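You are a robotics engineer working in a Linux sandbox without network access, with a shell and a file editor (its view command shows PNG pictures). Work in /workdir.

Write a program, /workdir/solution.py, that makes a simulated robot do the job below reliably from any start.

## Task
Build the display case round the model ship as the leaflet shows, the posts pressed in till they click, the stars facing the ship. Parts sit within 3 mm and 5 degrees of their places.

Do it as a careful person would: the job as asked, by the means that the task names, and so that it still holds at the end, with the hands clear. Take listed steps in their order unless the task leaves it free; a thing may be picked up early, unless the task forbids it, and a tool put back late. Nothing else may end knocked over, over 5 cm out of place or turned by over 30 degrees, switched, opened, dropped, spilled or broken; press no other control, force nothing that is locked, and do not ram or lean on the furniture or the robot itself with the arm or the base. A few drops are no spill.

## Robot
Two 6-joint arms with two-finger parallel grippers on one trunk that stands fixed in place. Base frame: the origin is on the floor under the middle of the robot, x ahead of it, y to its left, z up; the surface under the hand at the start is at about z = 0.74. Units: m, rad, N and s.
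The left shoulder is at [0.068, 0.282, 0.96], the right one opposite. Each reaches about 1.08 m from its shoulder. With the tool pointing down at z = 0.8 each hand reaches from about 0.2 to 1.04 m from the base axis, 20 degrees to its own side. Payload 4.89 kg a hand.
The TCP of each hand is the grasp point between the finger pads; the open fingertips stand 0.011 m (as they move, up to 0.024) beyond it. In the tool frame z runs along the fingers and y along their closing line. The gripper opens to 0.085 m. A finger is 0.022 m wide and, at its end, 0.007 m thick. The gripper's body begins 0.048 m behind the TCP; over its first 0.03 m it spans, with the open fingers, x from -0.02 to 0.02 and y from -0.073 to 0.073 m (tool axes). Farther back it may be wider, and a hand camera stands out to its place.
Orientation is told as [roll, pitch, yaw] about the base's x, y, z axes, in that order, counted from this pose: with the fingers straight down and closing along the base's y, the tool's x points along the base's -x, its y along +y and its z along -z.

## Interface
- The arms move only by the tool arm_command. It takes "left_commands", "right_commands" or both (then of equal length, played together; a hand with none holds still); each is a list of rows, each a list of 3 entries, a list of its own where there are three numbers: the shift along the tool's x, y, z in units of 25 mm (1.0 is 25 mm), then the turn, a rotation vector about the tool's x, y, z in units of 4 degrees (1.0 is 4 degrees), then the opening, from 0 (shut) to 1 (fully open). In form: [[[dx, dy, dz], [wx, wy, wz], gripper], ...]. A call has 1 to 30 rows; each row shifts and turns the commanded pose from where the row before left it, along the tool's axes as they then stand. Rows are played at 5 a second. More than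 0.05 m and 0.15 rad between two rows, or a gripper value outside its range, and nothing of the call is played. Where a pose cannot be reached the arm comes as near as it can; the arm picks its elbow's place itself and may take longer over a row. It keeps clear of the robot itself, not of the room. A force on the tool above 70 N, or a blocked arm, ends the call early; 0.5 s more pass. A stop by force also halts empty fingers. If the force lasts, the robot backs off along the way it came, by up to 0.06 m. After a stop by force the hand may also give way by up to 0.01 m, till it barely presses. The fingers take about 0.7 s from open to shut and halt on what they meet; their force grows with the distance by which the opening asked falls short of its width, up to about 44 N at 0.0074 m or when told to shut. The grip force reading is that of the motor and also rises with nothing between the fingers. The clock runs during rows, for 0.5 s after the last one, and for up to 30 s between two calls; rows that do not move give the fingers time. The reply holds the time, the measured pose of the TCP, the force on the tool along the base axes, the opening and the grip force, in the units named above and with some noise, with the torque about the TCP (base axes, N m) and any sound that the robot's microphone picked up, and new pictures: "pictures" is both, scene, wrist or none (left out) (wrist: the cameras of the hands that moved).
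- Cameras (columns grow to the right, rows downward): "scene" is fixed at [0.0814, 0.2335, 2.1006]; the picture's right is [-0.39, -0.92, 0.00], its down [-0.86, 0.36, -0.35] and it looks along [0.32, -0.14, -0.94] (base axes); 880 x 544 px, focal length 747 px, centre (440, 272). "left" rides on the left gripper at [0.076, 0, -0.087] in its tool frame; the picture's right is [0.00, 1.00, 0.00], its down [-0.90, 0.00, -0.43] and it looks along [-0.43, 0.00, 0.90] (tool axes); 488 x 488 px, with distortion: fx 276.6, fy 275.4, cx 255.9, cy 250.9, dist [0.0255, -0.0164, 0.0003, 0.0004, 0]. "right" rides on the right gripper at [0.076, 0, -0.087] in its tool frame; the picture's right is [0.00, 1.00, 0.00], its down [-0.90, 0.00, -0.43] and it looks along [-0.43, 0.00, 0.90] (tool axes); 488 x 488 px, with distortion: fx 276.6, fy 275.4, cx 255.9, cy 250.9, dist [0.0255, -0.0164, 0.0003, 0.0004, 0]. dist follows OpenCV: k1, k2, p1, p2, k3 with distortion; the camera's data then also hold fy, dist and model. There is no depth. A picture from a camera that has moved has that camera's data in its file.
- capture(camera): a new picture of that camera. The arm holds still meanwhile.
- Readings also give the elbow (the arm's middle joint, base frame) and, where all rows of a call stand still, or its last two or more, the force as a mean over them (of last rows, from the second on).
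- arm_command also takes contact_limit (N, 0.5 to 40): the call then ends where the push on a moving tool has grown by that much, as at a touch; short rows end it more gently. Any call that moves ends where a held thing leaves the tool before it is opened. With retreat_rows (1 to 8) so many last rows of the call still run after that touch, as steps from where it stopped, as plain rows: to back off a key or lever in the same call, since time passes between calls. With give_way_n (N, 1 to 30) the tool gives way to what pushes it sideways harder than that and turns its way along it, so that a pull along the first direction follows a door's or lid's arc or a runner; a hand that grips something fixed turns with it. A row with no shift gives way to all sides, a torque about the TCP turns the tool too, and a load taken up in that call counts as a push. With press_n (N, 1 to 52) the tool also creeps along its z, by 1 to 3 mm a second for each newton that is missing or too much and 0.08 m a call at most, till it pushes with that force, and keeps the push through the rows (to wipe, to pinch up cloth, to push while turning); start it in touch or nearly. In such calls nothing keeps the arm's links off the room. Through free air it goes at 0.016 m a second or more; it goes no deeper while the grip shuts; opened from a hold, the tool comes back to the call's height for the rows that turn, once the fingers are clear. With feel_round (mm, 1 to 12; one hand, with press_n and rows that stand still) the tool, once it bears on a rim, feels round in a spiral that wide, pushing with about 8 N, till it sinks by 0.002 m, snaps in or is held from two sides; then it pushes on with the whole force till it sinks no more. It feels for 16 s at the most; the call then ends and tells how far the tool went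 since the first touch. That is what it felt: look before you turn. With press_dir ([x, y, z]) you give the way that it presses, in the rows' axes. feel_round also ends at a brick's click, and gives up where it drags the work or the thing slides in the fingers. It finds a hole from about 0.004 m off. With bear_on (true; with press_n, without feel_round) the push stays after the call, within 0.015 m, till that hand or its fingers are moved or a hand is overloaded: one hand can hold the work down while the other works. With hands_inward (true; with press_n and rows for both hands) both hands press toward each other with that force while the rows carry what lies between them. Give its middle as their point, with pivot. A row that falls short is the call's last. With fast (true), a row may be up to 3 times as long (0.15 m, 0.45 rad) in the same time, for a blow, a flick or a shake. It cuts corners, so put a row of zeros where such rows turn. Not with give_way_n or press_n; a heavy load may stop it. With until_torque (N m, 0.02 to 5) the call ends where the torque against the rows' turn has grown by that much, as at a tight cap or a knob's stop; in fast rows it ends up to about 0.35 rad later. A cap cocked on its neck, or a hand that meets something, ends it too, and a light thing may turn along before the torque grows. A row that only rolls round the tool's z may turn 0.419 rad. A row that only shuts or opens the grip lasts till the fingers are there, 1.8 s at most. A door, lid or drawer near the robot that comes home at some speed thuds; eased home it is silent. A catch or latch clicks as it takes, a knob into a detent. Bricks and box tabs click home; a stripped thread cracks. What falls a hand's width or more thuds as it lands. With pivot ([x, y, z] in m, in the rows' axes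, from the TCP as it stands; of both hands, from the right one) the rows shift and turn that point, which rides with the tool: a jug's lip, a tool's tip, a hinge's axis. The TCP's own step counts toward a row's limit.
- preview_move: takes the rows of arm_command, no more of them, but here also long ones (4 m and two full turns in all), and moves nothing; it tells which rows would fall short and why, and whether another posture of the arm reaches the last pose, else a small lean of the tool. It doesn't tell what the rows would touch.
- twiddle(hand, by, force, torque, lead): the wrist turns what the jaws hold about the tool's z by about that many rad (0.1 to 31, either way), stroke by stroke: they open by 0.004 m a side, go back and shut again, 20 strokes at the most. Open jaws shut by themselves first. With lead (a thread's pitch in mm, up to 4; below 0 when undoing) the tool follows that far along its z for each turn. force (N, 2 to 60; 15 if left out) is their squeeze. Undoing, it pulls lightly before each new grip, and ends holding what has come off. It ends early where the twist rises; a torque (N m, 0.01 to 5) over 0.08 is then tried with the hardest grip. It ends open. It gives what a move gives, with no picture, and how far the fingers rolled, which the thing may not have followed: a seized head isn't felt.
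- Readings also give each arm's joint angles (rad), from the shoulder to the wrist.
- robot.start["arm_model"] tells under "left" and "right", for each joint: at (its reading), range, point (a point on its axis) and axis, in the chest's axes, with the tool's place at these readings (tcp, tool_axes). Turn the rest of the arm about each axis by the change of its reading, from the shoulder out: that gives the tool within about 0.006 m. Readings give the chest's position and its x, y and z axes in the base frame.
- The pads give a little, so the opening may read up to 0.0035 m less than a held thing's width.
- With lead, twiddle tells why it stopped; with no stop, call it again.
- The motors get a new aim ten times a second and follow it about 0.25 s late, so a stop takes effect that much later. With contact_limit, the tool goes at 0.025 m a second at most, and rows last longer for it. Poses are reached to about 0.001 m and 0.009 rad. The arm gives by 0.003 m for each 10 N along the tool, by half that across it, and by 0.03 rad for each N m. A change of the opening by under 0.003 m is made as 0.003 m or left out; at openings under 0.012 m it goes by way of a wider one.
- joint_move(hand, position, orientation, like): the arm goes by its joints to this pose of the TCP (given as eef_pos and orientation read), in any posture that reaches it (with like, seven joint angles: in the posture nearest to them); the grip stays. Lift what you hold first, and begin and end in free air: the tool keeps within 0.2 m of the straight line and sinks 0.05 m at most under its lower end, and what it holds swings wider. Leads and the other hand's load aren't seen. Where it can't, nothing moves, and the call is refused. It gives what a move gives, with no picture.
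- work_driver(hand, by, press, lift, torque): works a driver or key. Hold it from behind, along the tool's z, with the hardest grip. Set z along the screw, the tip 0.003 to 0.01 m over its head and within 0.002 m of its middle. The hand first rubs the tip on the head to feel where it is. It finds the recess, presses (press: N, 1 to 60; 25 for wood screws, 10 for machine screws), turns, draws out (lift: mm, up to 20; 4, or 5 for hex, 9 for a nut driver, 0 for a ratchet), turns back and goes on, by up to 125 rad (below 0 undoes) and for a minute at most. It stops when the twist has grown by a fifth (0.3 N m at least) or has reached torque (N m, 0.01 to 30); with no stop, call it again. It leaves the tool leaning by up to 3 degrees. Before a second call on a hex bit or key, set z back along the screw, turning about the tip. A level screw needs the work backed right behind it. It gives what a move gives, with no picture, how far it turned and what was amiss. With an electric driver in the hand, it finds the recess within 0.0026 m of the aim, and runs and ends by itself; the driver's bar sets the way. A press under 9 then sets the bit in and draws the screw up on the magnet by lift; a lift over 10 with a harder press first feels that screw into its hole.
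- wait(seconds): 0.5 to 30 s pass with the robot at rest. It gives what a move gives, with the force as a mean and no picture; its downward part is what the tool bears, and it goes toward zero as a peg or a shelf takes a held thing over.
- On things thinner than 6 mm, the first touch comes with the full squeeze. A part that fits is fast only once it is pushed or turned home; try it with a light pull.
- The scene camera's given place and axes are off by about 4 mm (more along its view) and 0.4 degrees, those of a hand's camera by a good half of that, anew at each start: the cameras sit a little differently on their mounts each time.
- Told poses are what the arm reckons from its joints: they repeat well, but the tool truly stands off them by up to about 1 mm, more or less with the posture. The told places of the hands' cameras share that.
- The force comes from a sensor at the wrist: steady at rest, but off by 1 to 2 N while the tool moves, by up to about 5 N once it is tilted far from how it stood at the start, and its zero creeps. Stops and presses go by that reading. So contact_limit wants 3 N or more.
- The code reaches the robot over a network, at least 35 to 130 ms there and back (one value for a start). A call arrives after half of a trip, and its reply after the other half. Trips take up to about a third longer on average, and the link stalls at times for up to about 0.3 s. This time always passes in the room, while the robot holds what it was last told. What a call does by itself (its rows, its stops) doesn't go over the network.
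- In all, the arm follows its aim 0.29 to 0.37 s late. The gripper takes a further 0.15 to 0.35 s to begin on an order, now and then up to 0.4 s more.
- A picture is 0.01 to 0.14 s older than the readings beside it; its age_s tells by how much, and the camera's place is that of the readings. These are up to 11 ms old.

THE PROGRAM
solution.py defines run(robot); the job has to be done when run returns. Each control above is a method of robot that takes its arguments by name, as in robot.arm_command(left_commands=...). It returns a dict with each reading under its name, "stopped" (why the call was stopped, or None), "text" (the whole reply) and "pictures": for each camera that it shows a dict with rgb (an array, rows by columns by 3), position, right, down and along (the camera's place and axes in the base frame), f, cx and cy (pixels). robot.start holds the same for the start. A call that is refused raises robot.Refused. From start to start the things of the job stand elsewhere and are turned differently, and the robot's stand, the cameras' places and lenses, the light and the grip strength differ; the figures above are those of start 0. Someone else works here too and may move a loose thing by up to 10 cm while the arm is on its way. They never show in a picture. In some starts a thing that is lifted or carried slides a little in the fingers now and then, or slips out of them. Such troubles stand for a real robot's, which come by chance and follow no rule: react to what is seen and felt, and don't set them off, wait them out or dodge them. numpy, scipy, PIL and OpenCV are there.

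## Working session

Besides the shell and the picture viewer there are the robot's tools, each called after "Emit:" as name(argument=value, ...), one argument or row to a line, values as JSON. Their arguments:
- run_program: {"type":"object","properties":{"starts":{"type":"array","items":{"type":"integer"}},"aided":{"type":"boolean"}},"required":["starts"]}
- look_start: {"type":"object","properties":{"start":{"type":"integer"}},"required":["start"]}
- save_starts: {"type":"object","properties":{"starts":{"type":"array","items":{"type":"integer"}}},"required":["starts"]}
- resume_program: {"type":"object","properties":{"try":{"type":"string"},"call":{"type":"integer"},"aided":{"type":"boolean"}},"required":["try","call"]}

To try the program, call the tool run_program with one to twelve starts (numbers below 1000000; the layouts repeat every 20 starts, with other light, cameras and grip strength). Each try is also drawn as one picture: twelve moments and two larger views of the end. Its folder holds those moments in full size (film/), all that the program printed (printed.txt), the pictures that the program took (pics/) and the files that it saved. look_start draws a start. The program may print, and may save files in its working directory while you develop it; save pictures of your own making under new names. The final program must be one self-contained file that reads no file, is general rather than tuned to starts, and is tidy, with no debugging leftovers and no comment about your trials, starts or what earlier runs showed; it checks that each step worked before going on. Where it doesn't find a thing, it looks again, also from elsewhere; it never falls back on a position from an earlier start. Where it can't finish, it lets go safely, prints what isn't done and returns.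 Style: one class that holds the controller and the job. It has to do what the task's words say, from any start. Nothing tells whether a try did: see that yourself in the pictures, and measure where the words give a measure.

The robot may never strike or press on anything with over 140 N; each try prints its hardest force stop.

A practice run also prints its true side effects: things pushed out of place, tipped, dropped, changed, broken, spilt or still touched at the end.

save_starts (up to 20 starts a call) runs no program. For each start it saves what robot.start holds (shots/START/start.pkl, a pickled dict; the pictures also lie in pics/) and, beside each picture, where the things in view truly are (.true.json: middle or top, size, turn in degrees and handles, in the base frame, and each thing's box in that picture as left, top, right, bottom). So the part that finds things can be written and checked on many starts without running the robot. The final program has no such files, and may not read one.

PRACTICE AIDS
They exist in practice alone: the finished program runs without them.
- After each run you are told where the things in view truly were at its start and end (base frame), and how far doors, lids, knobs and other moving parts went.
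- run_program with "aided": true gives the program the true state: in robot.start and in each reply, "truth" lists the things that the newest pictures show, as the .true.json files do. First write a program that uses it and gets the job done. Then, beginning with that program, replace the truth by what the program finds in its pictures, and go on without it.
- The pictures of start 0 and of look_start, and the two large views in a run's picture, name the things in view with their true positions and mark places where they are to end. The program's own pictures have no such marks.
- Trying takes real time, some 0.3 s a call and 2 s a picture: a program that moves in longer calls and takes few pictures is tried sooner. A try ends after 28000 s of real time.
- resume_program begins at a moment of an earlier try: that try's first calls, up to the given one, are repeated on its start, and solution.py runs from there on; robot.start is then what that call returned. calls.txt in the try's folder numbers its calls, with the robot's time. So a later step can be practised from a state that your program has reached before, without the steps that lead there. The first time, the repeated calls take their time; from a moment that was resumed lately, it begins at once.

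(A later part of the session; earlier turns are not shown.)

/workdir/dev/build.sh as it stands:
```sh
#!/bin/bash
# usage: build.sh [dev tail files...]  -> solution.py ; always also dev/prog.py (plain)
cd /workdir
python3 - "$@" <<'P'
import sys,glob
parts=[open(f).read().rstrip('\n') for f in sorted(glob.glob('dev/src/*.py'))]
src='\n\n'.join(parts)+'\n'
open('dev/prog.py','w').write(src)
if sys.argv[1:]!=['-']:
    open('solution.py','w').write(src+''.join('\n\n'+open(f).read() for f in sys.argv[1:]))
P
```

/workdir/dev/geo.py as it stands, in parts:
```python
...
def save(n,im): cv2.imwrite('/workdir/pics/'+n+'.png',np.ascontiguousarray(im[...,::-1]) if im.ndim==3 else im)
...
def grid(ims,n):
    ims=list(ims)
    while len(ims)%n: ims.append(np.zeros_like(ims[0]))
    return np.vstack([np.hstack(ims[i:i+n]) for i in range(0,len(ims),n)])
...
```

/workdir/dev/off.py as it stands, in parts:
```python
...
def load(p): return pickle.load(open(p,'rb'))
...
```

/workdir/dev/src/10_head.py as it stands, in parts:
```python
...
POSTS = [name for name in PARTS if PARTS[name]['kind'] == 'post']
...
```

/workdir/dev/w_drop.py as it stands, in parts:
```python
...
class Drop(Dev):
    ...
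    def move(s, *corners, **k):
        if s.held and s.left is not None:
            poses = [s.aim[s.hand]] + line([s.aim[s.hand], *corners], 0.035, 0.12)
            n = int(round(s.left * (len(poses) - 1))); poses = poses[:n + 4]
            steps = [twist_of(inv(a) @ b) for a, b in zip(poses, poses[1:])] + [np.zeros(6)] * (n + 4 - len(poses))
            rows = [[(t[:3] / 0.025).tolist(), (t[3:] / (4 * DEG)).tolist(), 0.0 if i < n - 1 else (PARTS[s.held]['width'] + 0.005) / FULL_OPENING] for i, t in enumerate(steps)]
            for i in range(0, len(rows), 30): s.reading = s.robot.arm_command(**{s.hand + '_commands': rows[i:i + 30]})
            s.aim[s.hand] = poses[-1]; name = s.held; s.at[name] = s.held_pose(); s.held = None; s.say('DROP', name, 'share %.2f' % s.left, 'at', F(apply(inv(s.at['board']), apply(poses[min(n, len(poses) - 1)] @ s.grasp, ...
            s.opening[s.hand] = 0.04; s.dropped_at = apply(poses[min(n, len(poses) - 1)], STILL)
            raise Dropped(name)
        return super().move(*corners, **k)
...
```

```bash
cd /workdir/runs; for s in 100 101 106 107 110 113 114 116 118 103; do echo "#### $s"; grep -E "DROP|FELL" 013_start$s/log.txt | cut -d' ' -f4- | cut -c1-150 | paste - - | sed 's/  */ /g;s/[vc][0-9]* //g; s/FELL [a-z]* [a-z]*//'; done; awk '/install front left post/{p=1} p' 013_start102/log.txt | cut -c1-200 | head -32; grep -B3 -A2 slipped 013_start1{02,06,09}/log.txt | cut -c1-220
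```

```text
#### 100
DROP starry panel share 0.55 at [68.5 161.1 159.0]	 [('[117.6 157.3 13.2]', -90.0, 109)]
DROP right panel share 0.66 at [-11.9 47.8 159.0]	 [('[-75.7 225.4 44.2]', -90.0, 0), ('[-150.5 -31.0 0.2]', -93.0, 101)]
DROP left panel share 0.76 at [-24.2 126.2 159.0]	 [('[-152.1 104.0 0.2]', -113.0, 98), ('[-150.5 -31.0 0.2]', -93.0, 101)]
DROP front panel share 0.86 at [-47.0 32.3 159.0]	 [('[-49.7 6.5 68.2]', -92.0, 0)]
DROP cover share 0.91 at [-3.0 0.4 160.0]	[('[93.4 -12.8 60.2]', -68.0, 51)]
#### 101
DROP left panel share 0.51 at [-16.0 165.8 159.0]	 [('[-2.3 -85.7 69.8]', 0.0, 0), ('[36.8 87.3 76.8]', -175.0, 90)]
DROP front panel share 0.90 at [-59.8 0.1 159.0]	 [('[-162.2 47.3 9.8]', -35.0, 96)]
DROP cover share 0.18 at [49.6 -248.5 96.0]	[('[49.7 -250.7 23.8]', -90.0, 0)]
#### 106
DROP left panel share 0.77 at [-10.0 126.2 159.0]	 [('[-4.8 -86.2 66.9]', -1.0, 0), ('[8.0 113.8 41.9]', -11.0, 12)]
DROP front panel share 0.17 at [25.8 226.1 74.9]	 [('[25.0 221.8 42.9]', -90.0, 0)]
DROP cover share 0.19 at [48.6 -248.5 94.5]	[('[50.3 -251.1 20.9]', -90.0, 0)]
#### 107
DROP starry panel share 0.61 at [65.0 129.6 159.0]	 [('[117.3 130.4 13.2]', -90.0, 110)]
DROP right panel share 0.44 at [-18.8 137.3 159.0]	 [('[-75.5 225.8 44.2]', -90.0, 2), ('[-65.6 188.8 50.2]', 179.0, 90)]
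#### 110
DROP right panel share 0.63 at [-12.2 47.0 159.0]	 [('[-75.0 225.0 46.9]', -90.0, 0), ('[-5.0 105.0 25.9]', -95.0, 92)]
DROP left panel share 0.23 at [-76.1 224.9 159.0]	 [('[-24.0 232.0 26.9]', -92.0, 90), ('[-5.0 105.0 25.9]', -95.0, 92)]
DROP front panel share 0.99 at [-59.7 -0.6 149.0]	 [('[-163.0 6.0 1.9]', 177.0, 90)]
DROP cover share 0.99 at [-3.7 -0.1 150.0]	[('[-6.0 4.0 138.9]', -89.0, 0)]
#### 113
DROP right panel share 0.50 at [-18.0 113.7 159.0]	 [('[-74.1 224.7 45.9]', -90.0, 0), ('[-19.4 171.4 34.9]', -5.0, 82)]
DROP left panel share 0.81 at [-19.3 115.8 159.0]	 [('[-167.1 234.3 -0.1]', -166.0, 88), ('[-19.4 171.4 34.9]', -5.0, 82)]
DROP front panel share 0.71 at [-36.1 64.7 159.0]	 [('[-13.0 70.4 56.9]', -117.0, 59)]
DROP cover share 0.63 at [22.5 -124.8 160.0]	[('[-5.1 -111.7 80.9]', -75.0, 49)]
#### 114
DROP right panel share 0.93 at [-5.6 -85.4 159.0]	 [('[-7.2 -43.5 50.3]', -6.0, 58), ('[-25.0 225.6 46.3]', -90.0, 0)]
DROP left panel share 0.58 at [-15.5 156.2 159.0]	 [('[-7.2 -43.5 50.3]', -7.0, 58), ('[-50.1 140.6 33.3]', -24.0, 71)]
DROP front panel share 0.53 at [-0.6 161.7 159.0]	 [('[-34.0 179.6 36.3]', -94.0, 71)]
DROP cover share 0.15 at [49.3 -250.4 84.7]	[('[49.7 -249.5 24.3]', -90.0, 0)]
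#### 116
DROP left panel share 0.26 at [-70.4 215.3 159.0]	 [('[-25.1 214.2 24.7]', -89.0, 90), ('[-3.3 -83.8 68.7]', 0.0, 0)]
DROP front panel share 0.19 at [25.2 225.9 89.1]	 [('[24.8 232.3 44.7]', -90.0, 0)]
DROP cover share 0.79 at [9.3 -61.0 160.0]	[('[15.6 -67.7 131.7]', -92.0, 8)]
#### 118
DROP starry panel share 0.90 at [51.2 -0.1 159.0]	 [('[-3.1 82.3 46.6]', -74.0, 76)]
DROP right panel share 0.77 at [-9.5 -18.6 159.0]	 [('[-75.4 225.2 46.6]', -90.0, 0), ('[-10.9 -53.7 48.6]', -27.0, 61)]
DROP left panel share 0.25 at [-70.9 216.0 159.0]	 [('[-61.3 154.2 83.6]', -99.0, 70), ('[-10.9 -53.7 48.6]', -27.0, 61)]
DROP front panel share 0.82 at [-48.6 33.1 159.0]	 [('[-52.0 13.2 63.6]', -120.0, 51)]
DROP cover share 0.92 at [-4.8 0.3 160.0]	[('[-2.0 -6.7 138.6]', -91.0, 0)]
#### 103
DROP starry panel share 0.39 at [73.7 225.7 159.0]	 [('[73.7 220.7 44.6]', -90.0, 0)]
DROP right panel share 0.92 at [-4.1 -63.9 159.0]	 [('[-76.3 224.8 44.6]', -90.0, 0), ('[11.4 -46.7 47.6]', 18.0, 60)]
DROP left panel share 0.76 at [-24.0 125.7 159.0]	 [('[-78.8 134.8 33.6]', -78.0, 90), ('[11.4 -46.7 47.6]', 18.0, 60)]
DROP front panel share 0.78 at [-35.2 64.6 159.0]	 [('[-134.0 15.4 11.6]', -175.0, 89)]
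DROP cover share 0.89 at [-2.9 -0.2 170.0]	[('[-3.9 -3.8 136.6]', -90.0, 0)]
 199.1 c104 v26 == install front left post
 210.2 c108 v27 locate front left post q 0.84 moved [-0.6 0.8 0.7 -0.0 -0.5 -0.9] err [0.2 -0.4 1.0] yaw -0.7 tilt 0.5/0
 222.2 c116 v27 fetched front left post w [16.0] F 37.6 lean [-0.4 -0.4] yaw [-0.9] err [-0.3 -0.6 20.3] yaw 0.1 tilt 0.7/0
 225.4 c117 v27   **SLIDE front left post [8.4 -2.1 -1.1 12.4] z [892.2] {}
 226.6 c118 v28 in hand q 0.31 slid [0.0 0.0 0.0] err [8.2 1.4 20.1] yaw 0.6 tilt 0.3/12
 226.6 c118 v28 plinth q 0.93 moved [-0.3 0.6 0.0 0.0 0.0 -0.5]
 228.4 c119 v28   **SLIDE front left post [1.9 0.2 -0.6 1.2] z [888.7] {}
 228.4 c119 v28 !! the arm fell short
 228.4 c119 v28 == install front left post
 229.9 c120 v28   **SLIDE front left post [-2.9 0.4 0.6 -2.3] z [889.2] {}
 231.0 c121 v29 in hand q 0.27 slid [0.0 0.0 0.0] err [7.2 0.8 19.2] yaw 0.6 tilt 0.3/11
 231.0 c121 v29 plinth q 0.86 moved [-0.6 -0.4 0.0 0.0 0.0 0.1]
 232.9 c122 v29   **SLIDE front left post [0.0 0.3 -10.9 3.8] z [866.2] {}
 232.9 c122 v29 !! the arm fell short
 232.9 c122 v29 == install front left post
 234.5 c123 v29 !! the arm fell short
 234.5 c123 v29 == install front left post
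 237.1 c125 v30 in hand q 0.65 slid [-0.0 -0.1 3.4] err [8.1 -0.1 4.6] yaw -0.4 tilt 0.4/15
 237.1 c125 v30 plinth q 0.95 moved [0.8 0.8 0.0 0.0 0.0 -0.2]
 243.8 c129 v30 !! the front left post did not go in
 243.8 c129 v30 == install front left post
 246.4 c131 v31 in hand q 0.62 slid [0.1 -0.1 -0.3] err [7.9 0.2 4.9] yaw -0.4 tilt 0.2/15
 246.4 c131 v31 plinth q 0.93 moved [1.2 -0.0 0.0 0.0 0.0 -0.4]
 260.5 c137 v31   heard None stopped in row 2 (right hand): it sank and bears again, or is held from two sides; the commanded pose is now the measured one tcp [666.9 87.0 852.4]
 260.5 c137 v31   **SLIDE front left post [1.8 0.4 -0.8 1.9] z [852.4] {'press_n': 8, 'press_dir': [-0.002999995500002026, 0.0019999896666796834, 0.999993500013042], 'feel_round': 3}
 260.5 c137 v31 press 8 {'rows': 2, 'feel_round': 3} [666.9 87.0 852.4] [-0.4, 0.8, 0.4] False
 260.5 c137 v31 lowered [-3.3 0.1 -7.9 -0.1 0.7 -0.0] F [-0.4, 0.8, 0.4]
 260.5 c137 v31 let go [-3.3 0.1 -7.9 -0.1 0.7 -0.0]
 276.5 c148 v31 !! the front left post stands -6 mm over its place
 276.5 c148 v31 == install front left post
 286.1 c154 v31 !! the front left post stands -6 mm over its place
 286.1 c154 v31 == install front left post
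013_start102/log.txt-  87.8 c39 v17 locate ship q 0.92 moved [0.3 -0.2 -0.8 -0.5 0.1 -0.1] err [-0.1 0.1 -0.2] yaw -0.1 tilt 0.1/0
013_start102/log.txt-  97.8 c45 v17 fetched ship w [16.0] F 37.7 lean [-0.1 -0.1] yaw [-20.7] err [0.9 -0.3 -0.7] yaw 0.3 tilt 0.1/0
013_start102/log.txt- 101.5 c46 v17   heard None stopped in row 15 (left hand): the held thing left the tool; the commanded pose is now the measured one tcp [672.4 4.3 862.4]
013_start102/log.txt: 101.5 c46 v17 !! the ship slipped out of the fingers
013_start102/log.txt- 101.5 c46 v17 == install ship
013_start102/log.txt- 101.5 c47 v17 LOST ship [([0.612, 0.003, 0.776], -132.0, 18)]
--
013_start106/log.txt-  84.1 c37 v16 locate ship q 0.92 moved [-1.1 1.2 1.5 0.0 0.0 2.4] err [-0.7 0.4 0.6] yaw 0.4 tilt 0.0/0
013_start106/log.txt-  87.7 c39 v17 locate ship q 0.92 moved [0.4 -0.0 -1.1 0.1 -0.0 0.1] err [-0.4 0.1 -0.5] yaw 0.5 tilt 0.1/0
013_start106/log.txt- 100.1 c47 v17   heard None stopped in row 4 (left hand): the held thing left the tool; the commanded pose is now the measured one tcp [634.7 307.5 809.8]
013_start106/log.txt: 100.1 c47 v17 !! the ship slipped out of the fingers
013_start106/log.txt- 100.1 c47 v17 == install ship
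013_start106/log.txt- 100.1 c48 v17 LOST ship [([0.628, 0.312, 0.764], 152.0, 0)]
--
013_start109/log.txt- 294.9 c159 v29 locate front right post q 0.77 moved [0.4 0.5 0.5 0.1 -0.0 1.1] err [-0.1 0.2 1.5] yaw 1.1 tilt 0.1/0
013_start109/log.txt- 304.7 c165 v29 fetched front right post w [16.1] F 44.7 lean [0.2 0.0] yaw [0.9] err [-0.1 0.5 0.9] yaw -0.1 tilt 0.2/0
013_start109/log.txt- 307.4 c166 v29   heard None stopped in row 11 (right hand): the held thing left the tool; the commanded pose is now the measured one tcp [717.5 -86.1 889.4]
013_start109/log.txt: 307.4 c166 v29 !! the front right post slipped out of the fingers
013_start109/log.txt- 307.4 c166 v29 == install front right post
013_start109/log.txt- 307.4 c167 v29 LOST front right post [([0.83, 0.086, 0.817], -90.0, 0), ([0.718, 0.086, 0.817], -90.0, 0), ([0.83, -0.086, 0.817], -90.0, 0), ([0.713, -0.116, 0.776], -90.0, 66)]
```

```bash
cd /workdir/dev; cat > showdrops.py <<'E'
import sys; from off import *
ims=[]
for p in sorted(glob.glob(f'/workdir/runs/{sys.argv[1]}_*/drop_*.pkl'))[int(sys.argv[2]):int(sys.argv[3])]:
    d=load(p); r=p.rsplit('/',1)[0]; v=load(f"{r}/v{d['views'][min(2,len(d['views'])-2)]:03d}.pkl")
    im=np.ascontiguousarray(gam(v['rgb'].astype(np.float32),0.7)[::-1,::-1][60:400,40:440]); cv2.putText(im,r[-3:]+' '+d['name'],(4,14),0,0.5,(255,255,0),1); ims.append(im)
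save('a',grid(ims,5)); print(len(ims))
E
python3 showdrops.py 013 0 20
```

```text
20
```

View /workdir/pics/a.png

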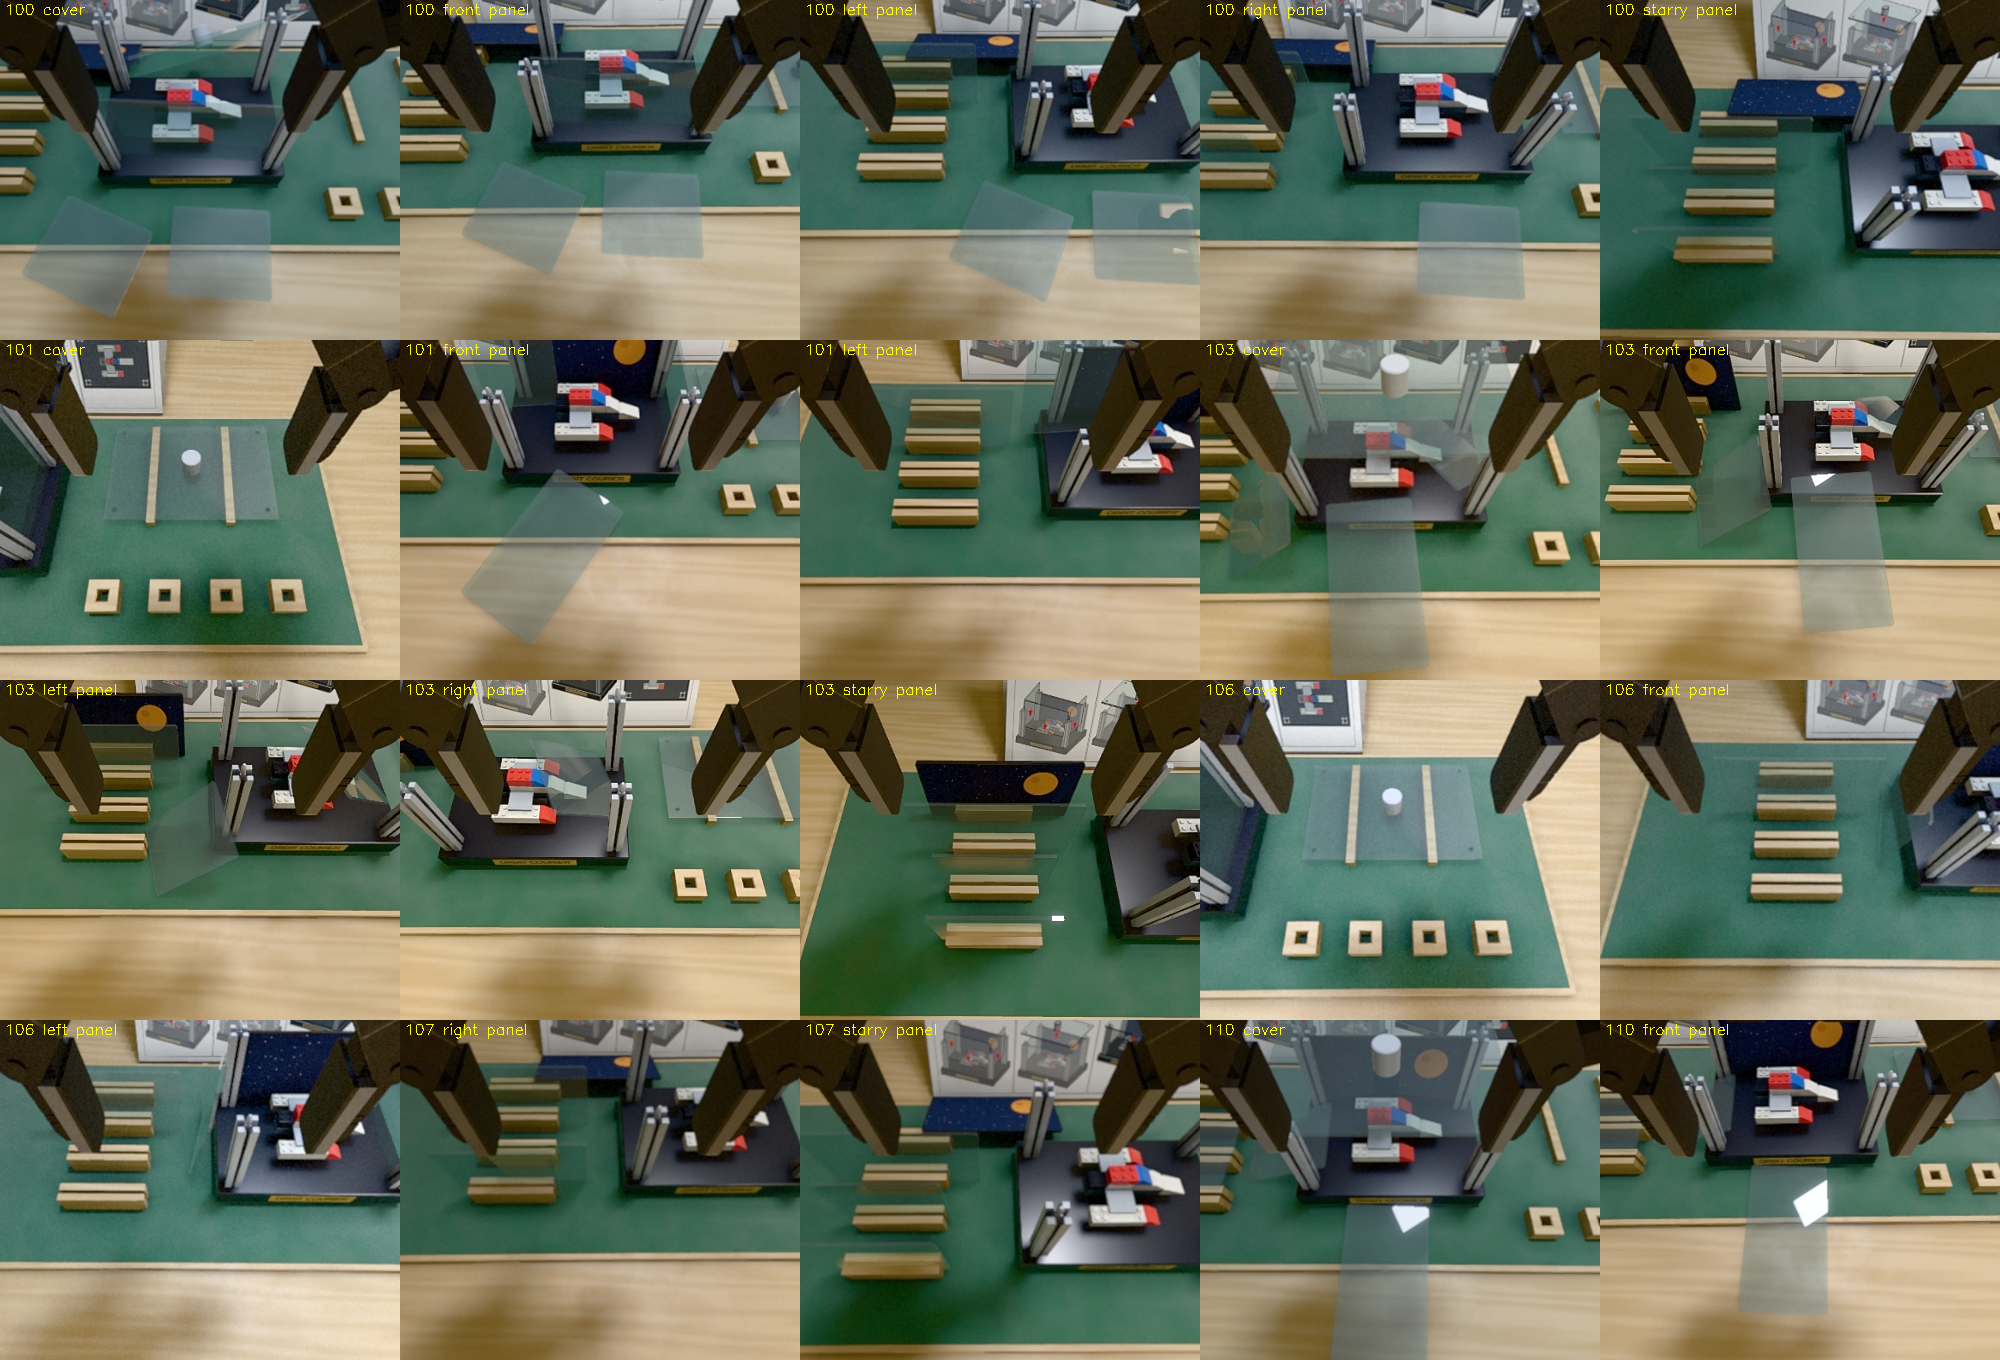

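```bash
cd /workdir/dev; sed -i "s/        if s.held and s.left is not None:/        if s.held and s.left is not None and norm((corners[-1] - s.at['plinth'])[:2, 3]) < 0.15:/" w_drop.py
cat > w_planB.py <<'E'
def make_plan(rng):
    plan = {n: rng.uniform(0.15, 1.0) for n in rng.permutation(POSTS)[:3]}
    if rng.random() < 0.6: plan['ship'] = rng.uniform(0.6, 1.0)
    return plan
E
./build.sh dev/w_log.py dev/w_run.py dev/w_drop.py dev/w_planB.py; python3 -c "import sys; sys.path.insert(0,'/workdir'); import solution"
```

```text
(no output)
```

Emit:
run_program(
  starts=[120,121,122,126,127,129,130,133,134,136],
  aided=true,
)

```text
start 120: the program ran to its end; ended at 321 s after 163 calls; force stops 0; side effects: none; picture: runs/014_start120/film.png
truly, at the start (base frame, m): model ship middle [0.506, 0.368, 0.764], turned -177.0 degrees; short clear panel middle [0.553, 0.225, 0.794], turned -90.0 degrees; short clear panel middle [0.603, 0.225, 0.794], turned -90.0 degrees; long clear panel middle [0.653, 0.225, 0.794], turned -90.0 degrees; starry panel middle [0.703, 0.225, 0.794], turned -90.0 degrees; clear cover middle [0.678, -0.25, 0.772], turned -90.0 degrees; corner post middle [0.528, -0.165, 0.808], turned -90.0 degrees; corner post middle [0.528, -0.225, 0.808], turned -90.0 degrees; corner post middle [0.528, -0.285, 0.808], turned -90.0 degrees; corner post middle [0.528, -0.345, 0.808], turned -90.0 degrees; black plinth middle [0.623, 0.0, 0.774], turned -90.0 degrees; project board middle [0.628, 0.0, 0.756], turned -90.0 degrees
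truly, at the end (base frame, m): model ship middle [0.623, -0.008, 0.806], turned -90.0 degrees; short clear panel middle [0.553, 0.225, 0.794], turned -90.0 degrees; short clear panel middle [0.603, 0.225, 0.794], turned -90.0 degrees; long clear panel middle [0.653, 0.225, 0.794], turned -90.0 degrees; starry panel middle [0.703, 0.225, 0.794], turned -90.0 degrees; clear cover middle [0.678, -0.251, 0.772], turned -90.0 degrees; corner post middle [0.626, 0.079, 0.781], turned -79.0 degrees; corner post middle [0.486, 0.021, 0.757], turned 8.0 degrees; corner post middle [0.679, -0.086, 0.817], turned -91.0 degrees; corner post middle [0.617, -0.121, 0.757], turned -81.0 degrees; black plinth middle [0.623, 0.0, 0.774], turned -90.0 degrees; project board middle [0.628, 0.0, 0.756], turned -90.0 degrees

start 121: the program ran to its end; ended at 314 s after 160 calls; force stops 0; side effects: none; picture: runs/014_start121/film.png
truly, at the start (base frame, m): model ship middle [0.663, 0.347, 0.764], turned 82.0 degrees; short clear panel middle [0.703, 0.225, 0.794], turned -90.0 degrees; short clear panel middle [0.753, 0.225, 0.794], turned -90.0 degrees; long clear panel middle [0.803, 0.225, 0.794], turned -90.0 degrees; starry panel middle [0.853, 0.225, 0.794], turned -90.0 degrees; clear cover middle [0.828, -0.25, 0.772], turned -90.0 degrees; corner post middle [0.678, -0.165, 0.808], turned -90.0 degrees; corner post middle [0.678, -0.225, 0.808], turned -90.0 degrees; corner post middle [0.678, -0.285, 0.808], turned -90.0 degrees; corner post middle [0.678, -0.345, 0.808], turned -90.0 degrees; black plinth middle [0.773, 0.0, 0.774], turned -90.0 degrees; project board middle [0.778, 0.0, 0.756], turned -90.0 degrees
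truly, at the end (base frame, m): model ship middle [0.773, -0.009, 0.806], turned -90.0 degrees; short clear panel middle [0.703, 0.225, 0.794], turned -90.0 degrees; short clear panel middle [0.753, 0.225, 0.794], turned -90.0 degrees; long clear panel middle [0.803, 0.225, 0.794], turned -90.0 degrees; starry panel middle [0.853, 0.225, 0.794], turned -90.0 degrees; clear cover middle [0.828, -0.25, 0.772], turned -90.0 degrees; corner post middle [0.719, -0.017, 0.781], turned -180.0 degrees; corner post middle [0.717, 0.085, 0.817], turned -90.0 degrees; corner post middle [0.796, -0.126, 0.777], turned -90.0 degrees; corner post middle [0.619, -0.191, 0.756], turned 92.0 degrees; black plinth middle [0.773, -0.001, 0.774], turned -90.0 degrees; project board middle [0.778, 0.0, 0.756], turned -90.0 degrees

start 122: the program ran to its end; ended at 295 s after 147 calls; force stops 0; side effects: none; picture: runs/014_start122/film.png
truly, at the start (base frame, m): model ship middle [0.513, 0.022, 0.755], turned 159.0 degrees; short clear panel middle [0.653, 0.225, 0.794], turned -90.0 degrees; short clear panel middle [0.703, 0.225, 0.794], turned -90.0 degrees; long clear panel middle [0.753, 0.225, 0.794], turned -90.0 degrees; starry panel middle [0.803, 0.225, 0.794], turned -90.0 degrees; clear cover middle [0.778, -0.25, 0.772], turned -90.0 degrees; corner post middle [0.628, -0.165, 0.808], turned -90.0 degrees; corner post middle [0.628, -0.225, 0.808], turned -90.0 degrees; corner post middle [0.628, -0.285, 0.808], turned -90.0 degrees; corner post middle [0.628, -0.345, 0.808], turned -90.0 degrees; black plinth middle [0.723, 0.0, 0.774], turned -90.0 degrees; project board middle [0.728, 0.0, 0.756], turned -90.0 degrees
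truly, at the end (base frame, m): model ship middle [0.551, 0.007, 0.761], turned -108.0 degrees; short clear panel middle [0.653, 0.225, 0.794], turned -90.0 degrees; short clear panel middle [0.703, 0.225, 0.794], turned -90.0 degrees; long clear panel middle [0.753, 0.225, 0.794], turned -90.0 degrees; starry panel middle [0.803, 0.225, 0.794], turned -90.0 degrees; clear cover middle [0.778, -0.25, 0.772], turned -91.0 degrees; corner post middle [0.67, 0.026, 0.781], turned 29.0 degrees; corner post middle [0.622, 0.021, 0.757], turned -5.0 degrees; corner post middle [0.667, -0.19, 0.757], turned 163.0 degrees; corner post middle [0.628, -0.345, 0.808], turned -90.0 degrees; black plinth middle [0.723, 0.0, 0.774], turned -90.0 degrees; project board middle [0.728, 0.0, 0.756], turned -90.0 degrees

start 126: the program ran to its end; ended at 329 s after 176 calls; force stops 0; side effects: none; picture: runs/014_start126/film.png
truly, at the start (base frame, m): model ship middle [0.628, 0.311, 0.764], turned 152.0 degrees; short clear panel middle [0.703, 0.225, 0.794], turned -90.0 degrees; short clear panel middle [0.753, 0.225, 0.794], turned -90.0 degrees; long clear panel middle [0.803, 0.225, 0.794], turned -90.0 degrees; starry panel middle [0.853, 0.225, 0.794], turned -90.0 degrees; clear cover middle [0.828, -0.25, 0.772], turned -90.0 degrees; corner post middle [0.678, -0.165, 0.808], turned -90.0 degrees; corner post middle [0.678, -0.225, 0.808], turned -90.0 degrees; corner post middle [0.678, -0.285, 0.808], turned -90.0 degrees; corner post middle [0.678, -0.345, 0.808], turned -90.0 degrees; black plinth middle [0.773, 0.0, 0.774], turned -90.0 degrees; project board middle [0.778, 0.0, 0.756], turned -90.0 degrees
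truly, at the end (base frame, m): model ship middle [0.773, -0.008, 0.806], turned -89.0 degrees; short clear panel middle [0.703, 0.225, 0.794], turned -90.0 degrees; short clear panel middle [0.753, 0.225, 0.794], turned -90.0 degrees; long clear panel middle [0.803, 0.225, 0.794], turned -90.0 degrees; starry panel middle [0.853, 0.225, 0.794], turned -90.0 degrees; clear cover middle [0.828, -0.25, 0.772], turned -90.0 degrees; corner post middle [0.765, 0.061, 0.781], turned 62.0 degrees; corner post middle [0.682, -0.05, 0.757], turned -84.0 degrees; corner post middle [0.829, -0.086, 0.817], turned -91.0 degrees; corner post middle [0.71, -0.033, 0.781], turned -122.0 degrees; black plinth middle [0.773, 0.0, 0.774], turned -90.0 degrees; project board middle [0.778, 0.0, 0.756], turned -90.0 degrees
102 s: the ship slipped out of the fingers

start 127: the program ran to its end; ended at 235 s after 123 calls; force stops 0; side effects: case post1 is still touched; picture: runs/014_start127/film.png
truly, at the start (base frame, m): model ship middle [0.622, 0.092, 0.764], turned -134.0 degrees; short clear panel middle [0.703, 0.225, 0.794], turned -90.0 degrees; short clear panel middle [0.753, 0.225, 0.794], turned -90.0 degrees; long clear panel middle [0.803, 0.225, 0.794], turned -90.0 degrees; starry panel middle [0.853, 0.225, 0.794], turned -90.0 degrees; clear cover middle [0.828, -0.25, 0.772], turned -90.0 degrees; corner post middle [0.678, -0.165, 0.808], turned -90.0 degrees; corner post middle [0.678, -0.225, 0.808], turned -90.0 degrees; corner post middle [0.678, -0.285, 0.808], turned -90.0 degrees; corner post middle [0.678, -0.345, 0.808], turned -90.0 degrees; black plinth middle [0.773, 0.0, 0.774], turned -90.0 degrees
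truly, at the end (base frame, m): model ship middle [0.8, 0.17, 0.806], turned -93.0 degrees; short clear panel middle [0.742, 0.405, 0.794], turned -93.0 degrees; short clear panel middle [0.792, 0.402, 0.794], turned -93.0 degrees; long clear panel middle [0.842, 0.399, 0.794], turned -93.0 degrees; starry panel middle [0.892, 0.397, 0.794], turned -93.0 degrees; clear cover middle [0.843, -0.076, 0.772], turned -93.0 degrees; corner post middle [0.695, 0.079, 0.763], turned 89.0 degrees; corner post middle [0.707, 0.082, 0.826], turned -89.0 degrees; corner post middle [0.691, -0.107, 0.808], turned -93.0 degrees; corner post middle [0.688, -0.167, 0.808], turned -93.0 degrees; black plinth middle [0.801, 0.178, 0.774], turned -93.0 degrees; project board middle [0.805, 0.173, 0.756], turned -93.0 degrees; leaflet middle [1.043, -0.001, 0.873], turned -93.0 degrees
107 s: the ship slipped out of the fingers
235 s: the plinth is not where it was

start 129: the program ran to its end; ended at 274 s after 145 calls; force stops 0; side effects: none; picture: runs/014_start129/film.png
truly, at the start (base frame, m): model ship middle [0.698, 0.379, 0.764], turned -13.0 degrees; short clear panel middle [0.703, 0.225, 0.794], turned -90.0 degrees; short clear panel middle [0.753, 0.225, 0.794], turned -90.0 degrees; long clear panel middle [0.803, 0.225, 0.794], turned -90.0 degrees; starry panel middle [0.853, 0.225, 0.794], turned -90.0 degrees; clear cover middle [0.828, -0.25, 0.772], turned -90.0 degrees; corner post middle [0.678, -0.165, 0.808], turned -90.0 degrees; corner post middle [0.678, -0.225, 0.808], turned -90.0 degrees; corner post middle [0.678, -0.285, 0.808], turned -90.0 degrees; corner post middle [0.678, -0.345, 0.808], turned -90.0 degrees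; black plinth middle [0.773, 0.0, 0.774], turned -90.0 degrees; project board middle [0.778, 0.0, 0.756], turned -90.0 degrees
truly, at the end (base frame, m): model ship middle [0.722, -0.007, 0.788], turned -86.0 degrees; short clear panel middle [0.703, 0.225, 0.794], turned -90.0 degrees; short clear panel middle [0.753, 0.225, 0.794], turned -90.0 degrees; long clear panel middle [0.803, 0.225, 0.794], turned -90.0 degrees; starry panel middle [0.853, 0.225, 0.794], turned -89.0 degrees; clear cover middle [0.828, -0.25, 0.772], turned -90.0 degrees; corner post middle [0.844, 0.133, 0.757], turned 32.0 degrees; corner post middle [0.715, -0.161, 0.757], turned 28.0 degrees; corner post middle [0.823, -0.155, 0.771], turned -88.0 degrees; corner post middle [0.678, -0.345, 0.808], turned -90.0 degrees; black plinth middle [0.773, 0.0, 0.774], turned -90.0 degrees; project board middle [0.778, 0.0, 0.756], turned -90.0 degrees; leaflet middle [1.033, 0.0, 0.873], turned -90.0 degrees

start 130: the program ran to its end; ended at 248 s after 130 calls; force stops 0; side effects: none; picture: runs/014_start130/film.png
truly, at the start (base frame, m): model ship middle [0.71, 0.365, 0.764], turned 161.0 degrees; short clear panel middle [0.703, 0.225, 0.794], turned -90.0 degrees; short clear panel middle [0.753, 0.225, 0.794], turned -90.0 degrees; long clear panel middle [0.803, 0.225, 0.794], turned -90.0 degrees; starry panel middle [0.853, 0.225, 0.794], turned -90.0 degrees; clear cover middle [0.828, -0.25, 0.772], turned -90.0 degrees; corner post middle [0.678, -0.165, 0.808], turned -90.0 degrees; corner post middle [0.678, -0.225, 0.808], turned -90.0 degrees; corner post middle [0.678, -0.285, 0.808], turned -90.0 degrees; corner post middle [0.678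, -0.345, 0.808], turned -90.0 degrees; black plinth middle [0.773, 0.0, 0.774], turned -90.0 degrees; project board middle [0.778, 0.0, 0.756], turned -90.0 degrees
truly, at the end (base frame, m): model ship middle [0.773, -0.008, 0.806], turned -90.0 degrees; short clear panel middle [0.703, 0.225, 0.794], turned -90.0 degrees; short clear panel middle [0.753, 0.225, 0.794], turned -90.0 degrees; long clear panel middle [0.803, 0.225, 0.794], turned -90.0 degrees; starry panel middle [0.853, 0.225, 0.794], turned -90.0 degrees; clear cover middle [0.828, -0.25, 0.772], turned -90.0 degrees; corner post middle [0.678, -0.195, 0.808], turned -90.0 degrees; corner post middle [0.678, -0.232, 0.809], turned -90.0 degrees; corner post middle [0.678, -0.285, 0.808], turned -90.0 degrees; corner post middle [0.678, -0.345, 0.808], turned -90.0 degrees; black plinth middle [0.773, 0.0, 0.774], turned -90.0 degrees; project board middle [0.778, 0.0, 0.756], turned -90.0 degrees; leaflet middle [1.033, 0.0, 0.873], turned -90.0 degrees
192 s: the fingers met something on the way to the front left post
204 s: the fingers met something on the way to the front left post
214 s: the fingers met something on the way to the front left post
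224 s: the fingers met something on the way to the front left post
233 s: the fingers met something on the way to the front left post
243 s: the fingers met something on the way to the front left post
246 s: the front left post is not where it was

start 133: the program ran to its end; ended at 285 s after 146 calls; force stops 0; side effects: none; picture: runs/014_start133/film.png
truly, at the start (base frame, m): model ship middle [0.681, 0.351, 0.764], turned -119.0 degrees; short clear panel middle [0.703, 0.225, 0.794], turned -90.0 degrees; short clear panel middle [0.753, 0.225, 0.794], turned -90.0 degrees; long clear panel middle [0.803, 0.225, 0.794], turned -90.0 degrees; starry panel middle [0.853, 0.225, 0.794], turned -90.0 degrees; clear cover middle [0.828, -0.25, 0.772], turned -90.0 degrees; corner post middle [0.678, -0.165, 0.808], turned -90.0 degrees; corner post middle [0.678, -0.225, 0.808], turned -90.0 degrees; corner post middle [0.678, -0.285, 0.808], turned -90.0 degrees; corner post middle [0.678, -0.345, 0.808], turned -90.0 degrees; black plinth middle [0.773, 0.0, 0.774], turned -90.0 degrees; project board middle [0.778, 0.0, 0.756], turned -90.0 degrees
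truly, at the end (base frame, m): model ship middle [0.755, 0.007, 0.788], turned -78.0 degrees; short clear panel middle [0.703, 0.225, 0.794], turned -90.0 degrees; short clear panel middle [0.753, 0.225, 0.794], turned -90.0 degrees; long clear panel middle [0.803, 0.225, 0.794], turned -90.0 degrees; starry panel middle [0.853, 0.225, 0.794], turned -90.0 degrees; clear cover middle [0.828, -0.25, 0.772], turned -90.0 degrees; corner post middle [0.763, 0.068, 0.789], turned -53.0 degrees; corner post middle [0.592, -0.105, 0.753], turned 76.0 degrees; corner post middle [0.804, -0.104, 0.781], turned -90.0 degrees; corner post middle [0.678, -0.345, 0.808], turned -90.0 degrees; black plinth middle [0.773, 0.0, 0.774], turned -90.0 degrees; project board middle [0.778, 0.0, 0.756], turned -90.0 degrees; leaflet middle [1.033, 0.0, 0.873], turned -90.0 degrees

start 134: the program ran to its end; ended at 320 s after 168 calls; force stops 0; side effects: none; picture: runs/014_start134/film.png
truly, at the start (base frame, m): model ship middle [0.444, 0.24, 0.761], turned 119.0 degrees; short clear panel middle [0.553, 0.225, 0.794], turned -90.0 degrees; short clear panel middle [0.603, 0.225, 0.794], turned -90.0 degrees; long clear panel middle [0.653, 0.225, 0.794], turned -90.0 degrees; starry panel middle [0.703, 0.225, 0.794], turned -90.0 degrees; clear cover middle [0.678, -0.25, 0.772], turned -90.0 degrees; corner post middle [0.528, -0.165, 0.808], turned -90.0 degrees; corner post middle [0.528, -0.225, 0.808], turned -90.0 degrees; corner post middle [0.528, -0.285, 0.808], turned -90.0 degrees; corner post middle [0.528, -0.345, 0.808], turned -90.0 degrees; black plinth middle [0.623, 0.0, 0.774], turned -90.0 degrees; project board middle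 [0.628, 0.0, 0.756], turned -90.0 degrees; leaflet middle [0.883, 0.0, 0.873], turned -90.0 degrees
truly, at the end (base frame, m): model ship middle [0.601, -0.006, 0.799], turned -90.0 degrees; short clear panel middle [0.553, 0.225, 0.794], turned -90.0 degrees; short clear panel middle [0.603, 0.225, 0.794], turned -90.0 degrees; long clear panel middle [0.653, 0.225, 0.794], turned -90.0 degrees; starry panel middle [0.703, 0.225, 0.794], turned -90.0 degrees; clear cover middle [0.678, -0.25, 0.772], turned -90.0 degrees; corner post middle [0.68, 0.086, 0.817], turned -90.0 degrees; corner post middle [0.539, -0.068, 0.757], turned -89.0 degrees; corner post middle [0.647, -0.089, 0.781], turned -143.0 degrees; corner post middle [0.567, -0.086, 0.818], turned -90.0 degrees; black plinth middle [0.623, 0.0, 0.774], turned -90.0 degrees; project board middle [0.628, 0.0, 0.756], turned -90.0 degrees

start 136: the program ran to its end; ended at 342 s after 171 calls; force stops 0; side effects: none; picture: runs/014_start136/film.png
truly, at the start (base frame, m): model ship middle [0.745, 0.395, 0.764], turned -171.0 degrees; short clear panel middle [0.603, 0.225, 0.794], turned -90.0 degrees; short clear panel middle [0.653, 0.225, 0.794], turned -90.0 degrees; long clear panel middle [0.703, 0.225, 0.794], turned -90.0 degrees; starry panel middle [0.753, 0.225, 0.794], turned -90.0 degrees; clear cover middle [0.728, -0.25, 0.772], turned -90.0 degrees; corner post middle [0.578, -0.165, 0.808], turned -90.0 degrees; corner post middle [0.578, -0.225, 0.808], turned -90.0 degrees; corner post middle [0.578, -0.285, 0.808], turned -90.0 degrees; corner post middle [0.578, -0.345, 0.808], turned -90.0 degrees; black plinth middle [0.673, 0.0, 0.774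], turned -90.0 degrees; project board middle [0.678, 0.0, 0.756], turned -90.0 degrees; leaflet middle [0.933, 0.0, 0.873], turned -90.0 degrees
truly, at the end (base frame, m): model ship middle [0.625, -0.005, 0.788], turned -90.0 degrees; short clear panel middle [0.603, 0.225, 0.794], turned -90.0 degrees; short clear panel middle [0.653, 0.225, 0.794], turned -90.0 degrees; long clear panel middle [0.703, 0.225, 0.794], turned -90.0 degrees; starry panel middle [0.753, 0.225, 0.794], turned -90.0 degrees; clear cover middle [0.728, -0.25, 0.772], turned -90.0 degrees; corner post middle [0.729, 0.086, 0.817], turned -91.0 degrees; corner post middle [0.493, 0.0, 0.748], turned -172.0 degrees; corner post middle [0.745, -0.123, 0.757], turned -74.0 degrees; corner post middle [0.628, -0.216, 0.757], turned -21.0 degrees; black plinth middle [0.673, 0.0, 0.774], turned -90.0 degrees; project board middle [0.678, 0.0, 0.756], turned -90.0 degrees
```

```bash
cd /workdir/runs; for s in 120 121 122 126 127 129 130 133 134 136; do echo "#### $s"; grep -E "DROP" 014_start$s/log.txt | sed 's/.*DROP//' | tr '\n' ';'; echo; done; tail -12 014_start127/log.txt | cut -c1-220; cd ../dev; python3 showdrops.py 014 0 30
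```

```text
#### 120
 back left post share 0.94 at [50.8 86.4 86.0]; front left post share 0.51 at [-77.8 -51.8 57.1]; front right post share 0.67 at [-71.6 -150.1 61.0];
#### 121
 back left post share 0.35 at [-66.5 -109.1 111.0]; back right post share 0.65 at [-5.6 -161.2 61.0]; front right post share 0.59 at [-75.8 -183.3 61.0];
#### 122
 ship share 0.61 at [-89.0 7.9 71.3]; back left post share 0.57 at [-16.0 -25.8 91.0]; front left post share 0.71 at [-70.3 16.8 61.0]; back right post share 0.22 at [-82.3 -259.5 56.1];
#### 126
 back left post share 0.91 at [50.5 86.0 86.0]; front left post share 0.32 at [-86.5 -122.5 57.2]; front right post share 0.88 at [-61.1 -86.3 56.8];
#### 127
 ship share 0.98 at [-4.8 0.1 76.0]; back left post share 0.20 at [-99.1 -164.1 91.0];
#### 129
 ship share 0.77 at [-37.8 3.5 76.0]; back left post share 0.80 at [34.0 58.3 91.0]; front left post share 0.17 at [-95.0 -191.4 56.4]; back right post share 0.59 at [-5.1 -160.6 56.6];
#### 130
 back left post share 0.20 at [-100.7 -164.5 111.0];
#### 133
 ship share 0.84 at [-5.1 0.2 76.0]; back left post share 0.67 at [0.9 2.5 91.0]; front left post share 0.44 at [-82.0 -87.2 61.0]; back right post share 0.82 at [32.4 -110.8 61.0];
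#### 134
 ship share 0.87 at [-5.1 0.2 76.0]; front left post share 0.34 at [-87.1 -133.4 56.7]; back right post share 0.78 at [32.5 -111.0 57.4]; front right post share 0.92 at [-60.8 -85.5 57.0];
#### 136
 ship share 0.74 at [-37.4 3.4 76.0]; front left post share 0.54 at [-77.6 -52.4 56.3]; back right post share 0.65 at [13.9 -135.7 56.6]; front right post share 0.39 at [-83.0 -248.1 56.4];
 179.1 c92 v30 fetched back left post w [16.0] F 32.9 lean [-0.2 -0.0] yaw [0.6] err [0.2 0.8 -0.3] yaw -0.4 tilt 0.2/0
 181.0 c93 v30 DROP back left post share 0.20 at [-99.1 -164.1 91.0]
 208.2 c109 v37 FELL back left post [('[-100.4 -165.3 61.2]', -86.0, 0), ('[-100.6 -225.3 61.2]', -90.0, 0), ('[-100.8 -285.3 61.2]', -90.0, 0), ('[-101.0 -345.3 61.2]', -90.0, 0)]
 208.2 c109 v37 == install front left post
 219.2 c113 v38 locate front left post q 0.84 moved [-1.9 -0.4 0.3 -0.2 0.5 -0.2] err [-1.0 -0.0 0.8] yaw -0.0 tilt 0.5/0
 230.5 c121 v38 fetched front left post w [16.0] F 32.9 lean [-0.3 0.4] yaw [-0.2] err [-1.1 -0.2 -0.2] yaw -0.2 tilt 0.5/0
 234.0 c122 v38   **SLIDE front left post [27.2 -193.4 53.7 -0.7] z [894.0] {}
 235.1 c123 v38   **SLIDE front left post [0.1 -2.2 -4.4 0.8] z [891.9] {'pictures': 'wrist'}
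 235.1 c123 v39 in hand q 0.28 slid [0.0 0.0 0.0] err [10.7 6.6 30.5] yaw -1.2 tilt 0.4/21
 235.1 c123 v39 plinth q 0.16 moved [0.0 -0.0 0.0 0.0 0.0 0.0]
 235.1 c123 v39 !! the plinth is not where it was
 235.1 c123 v39 == install front left post
30
```

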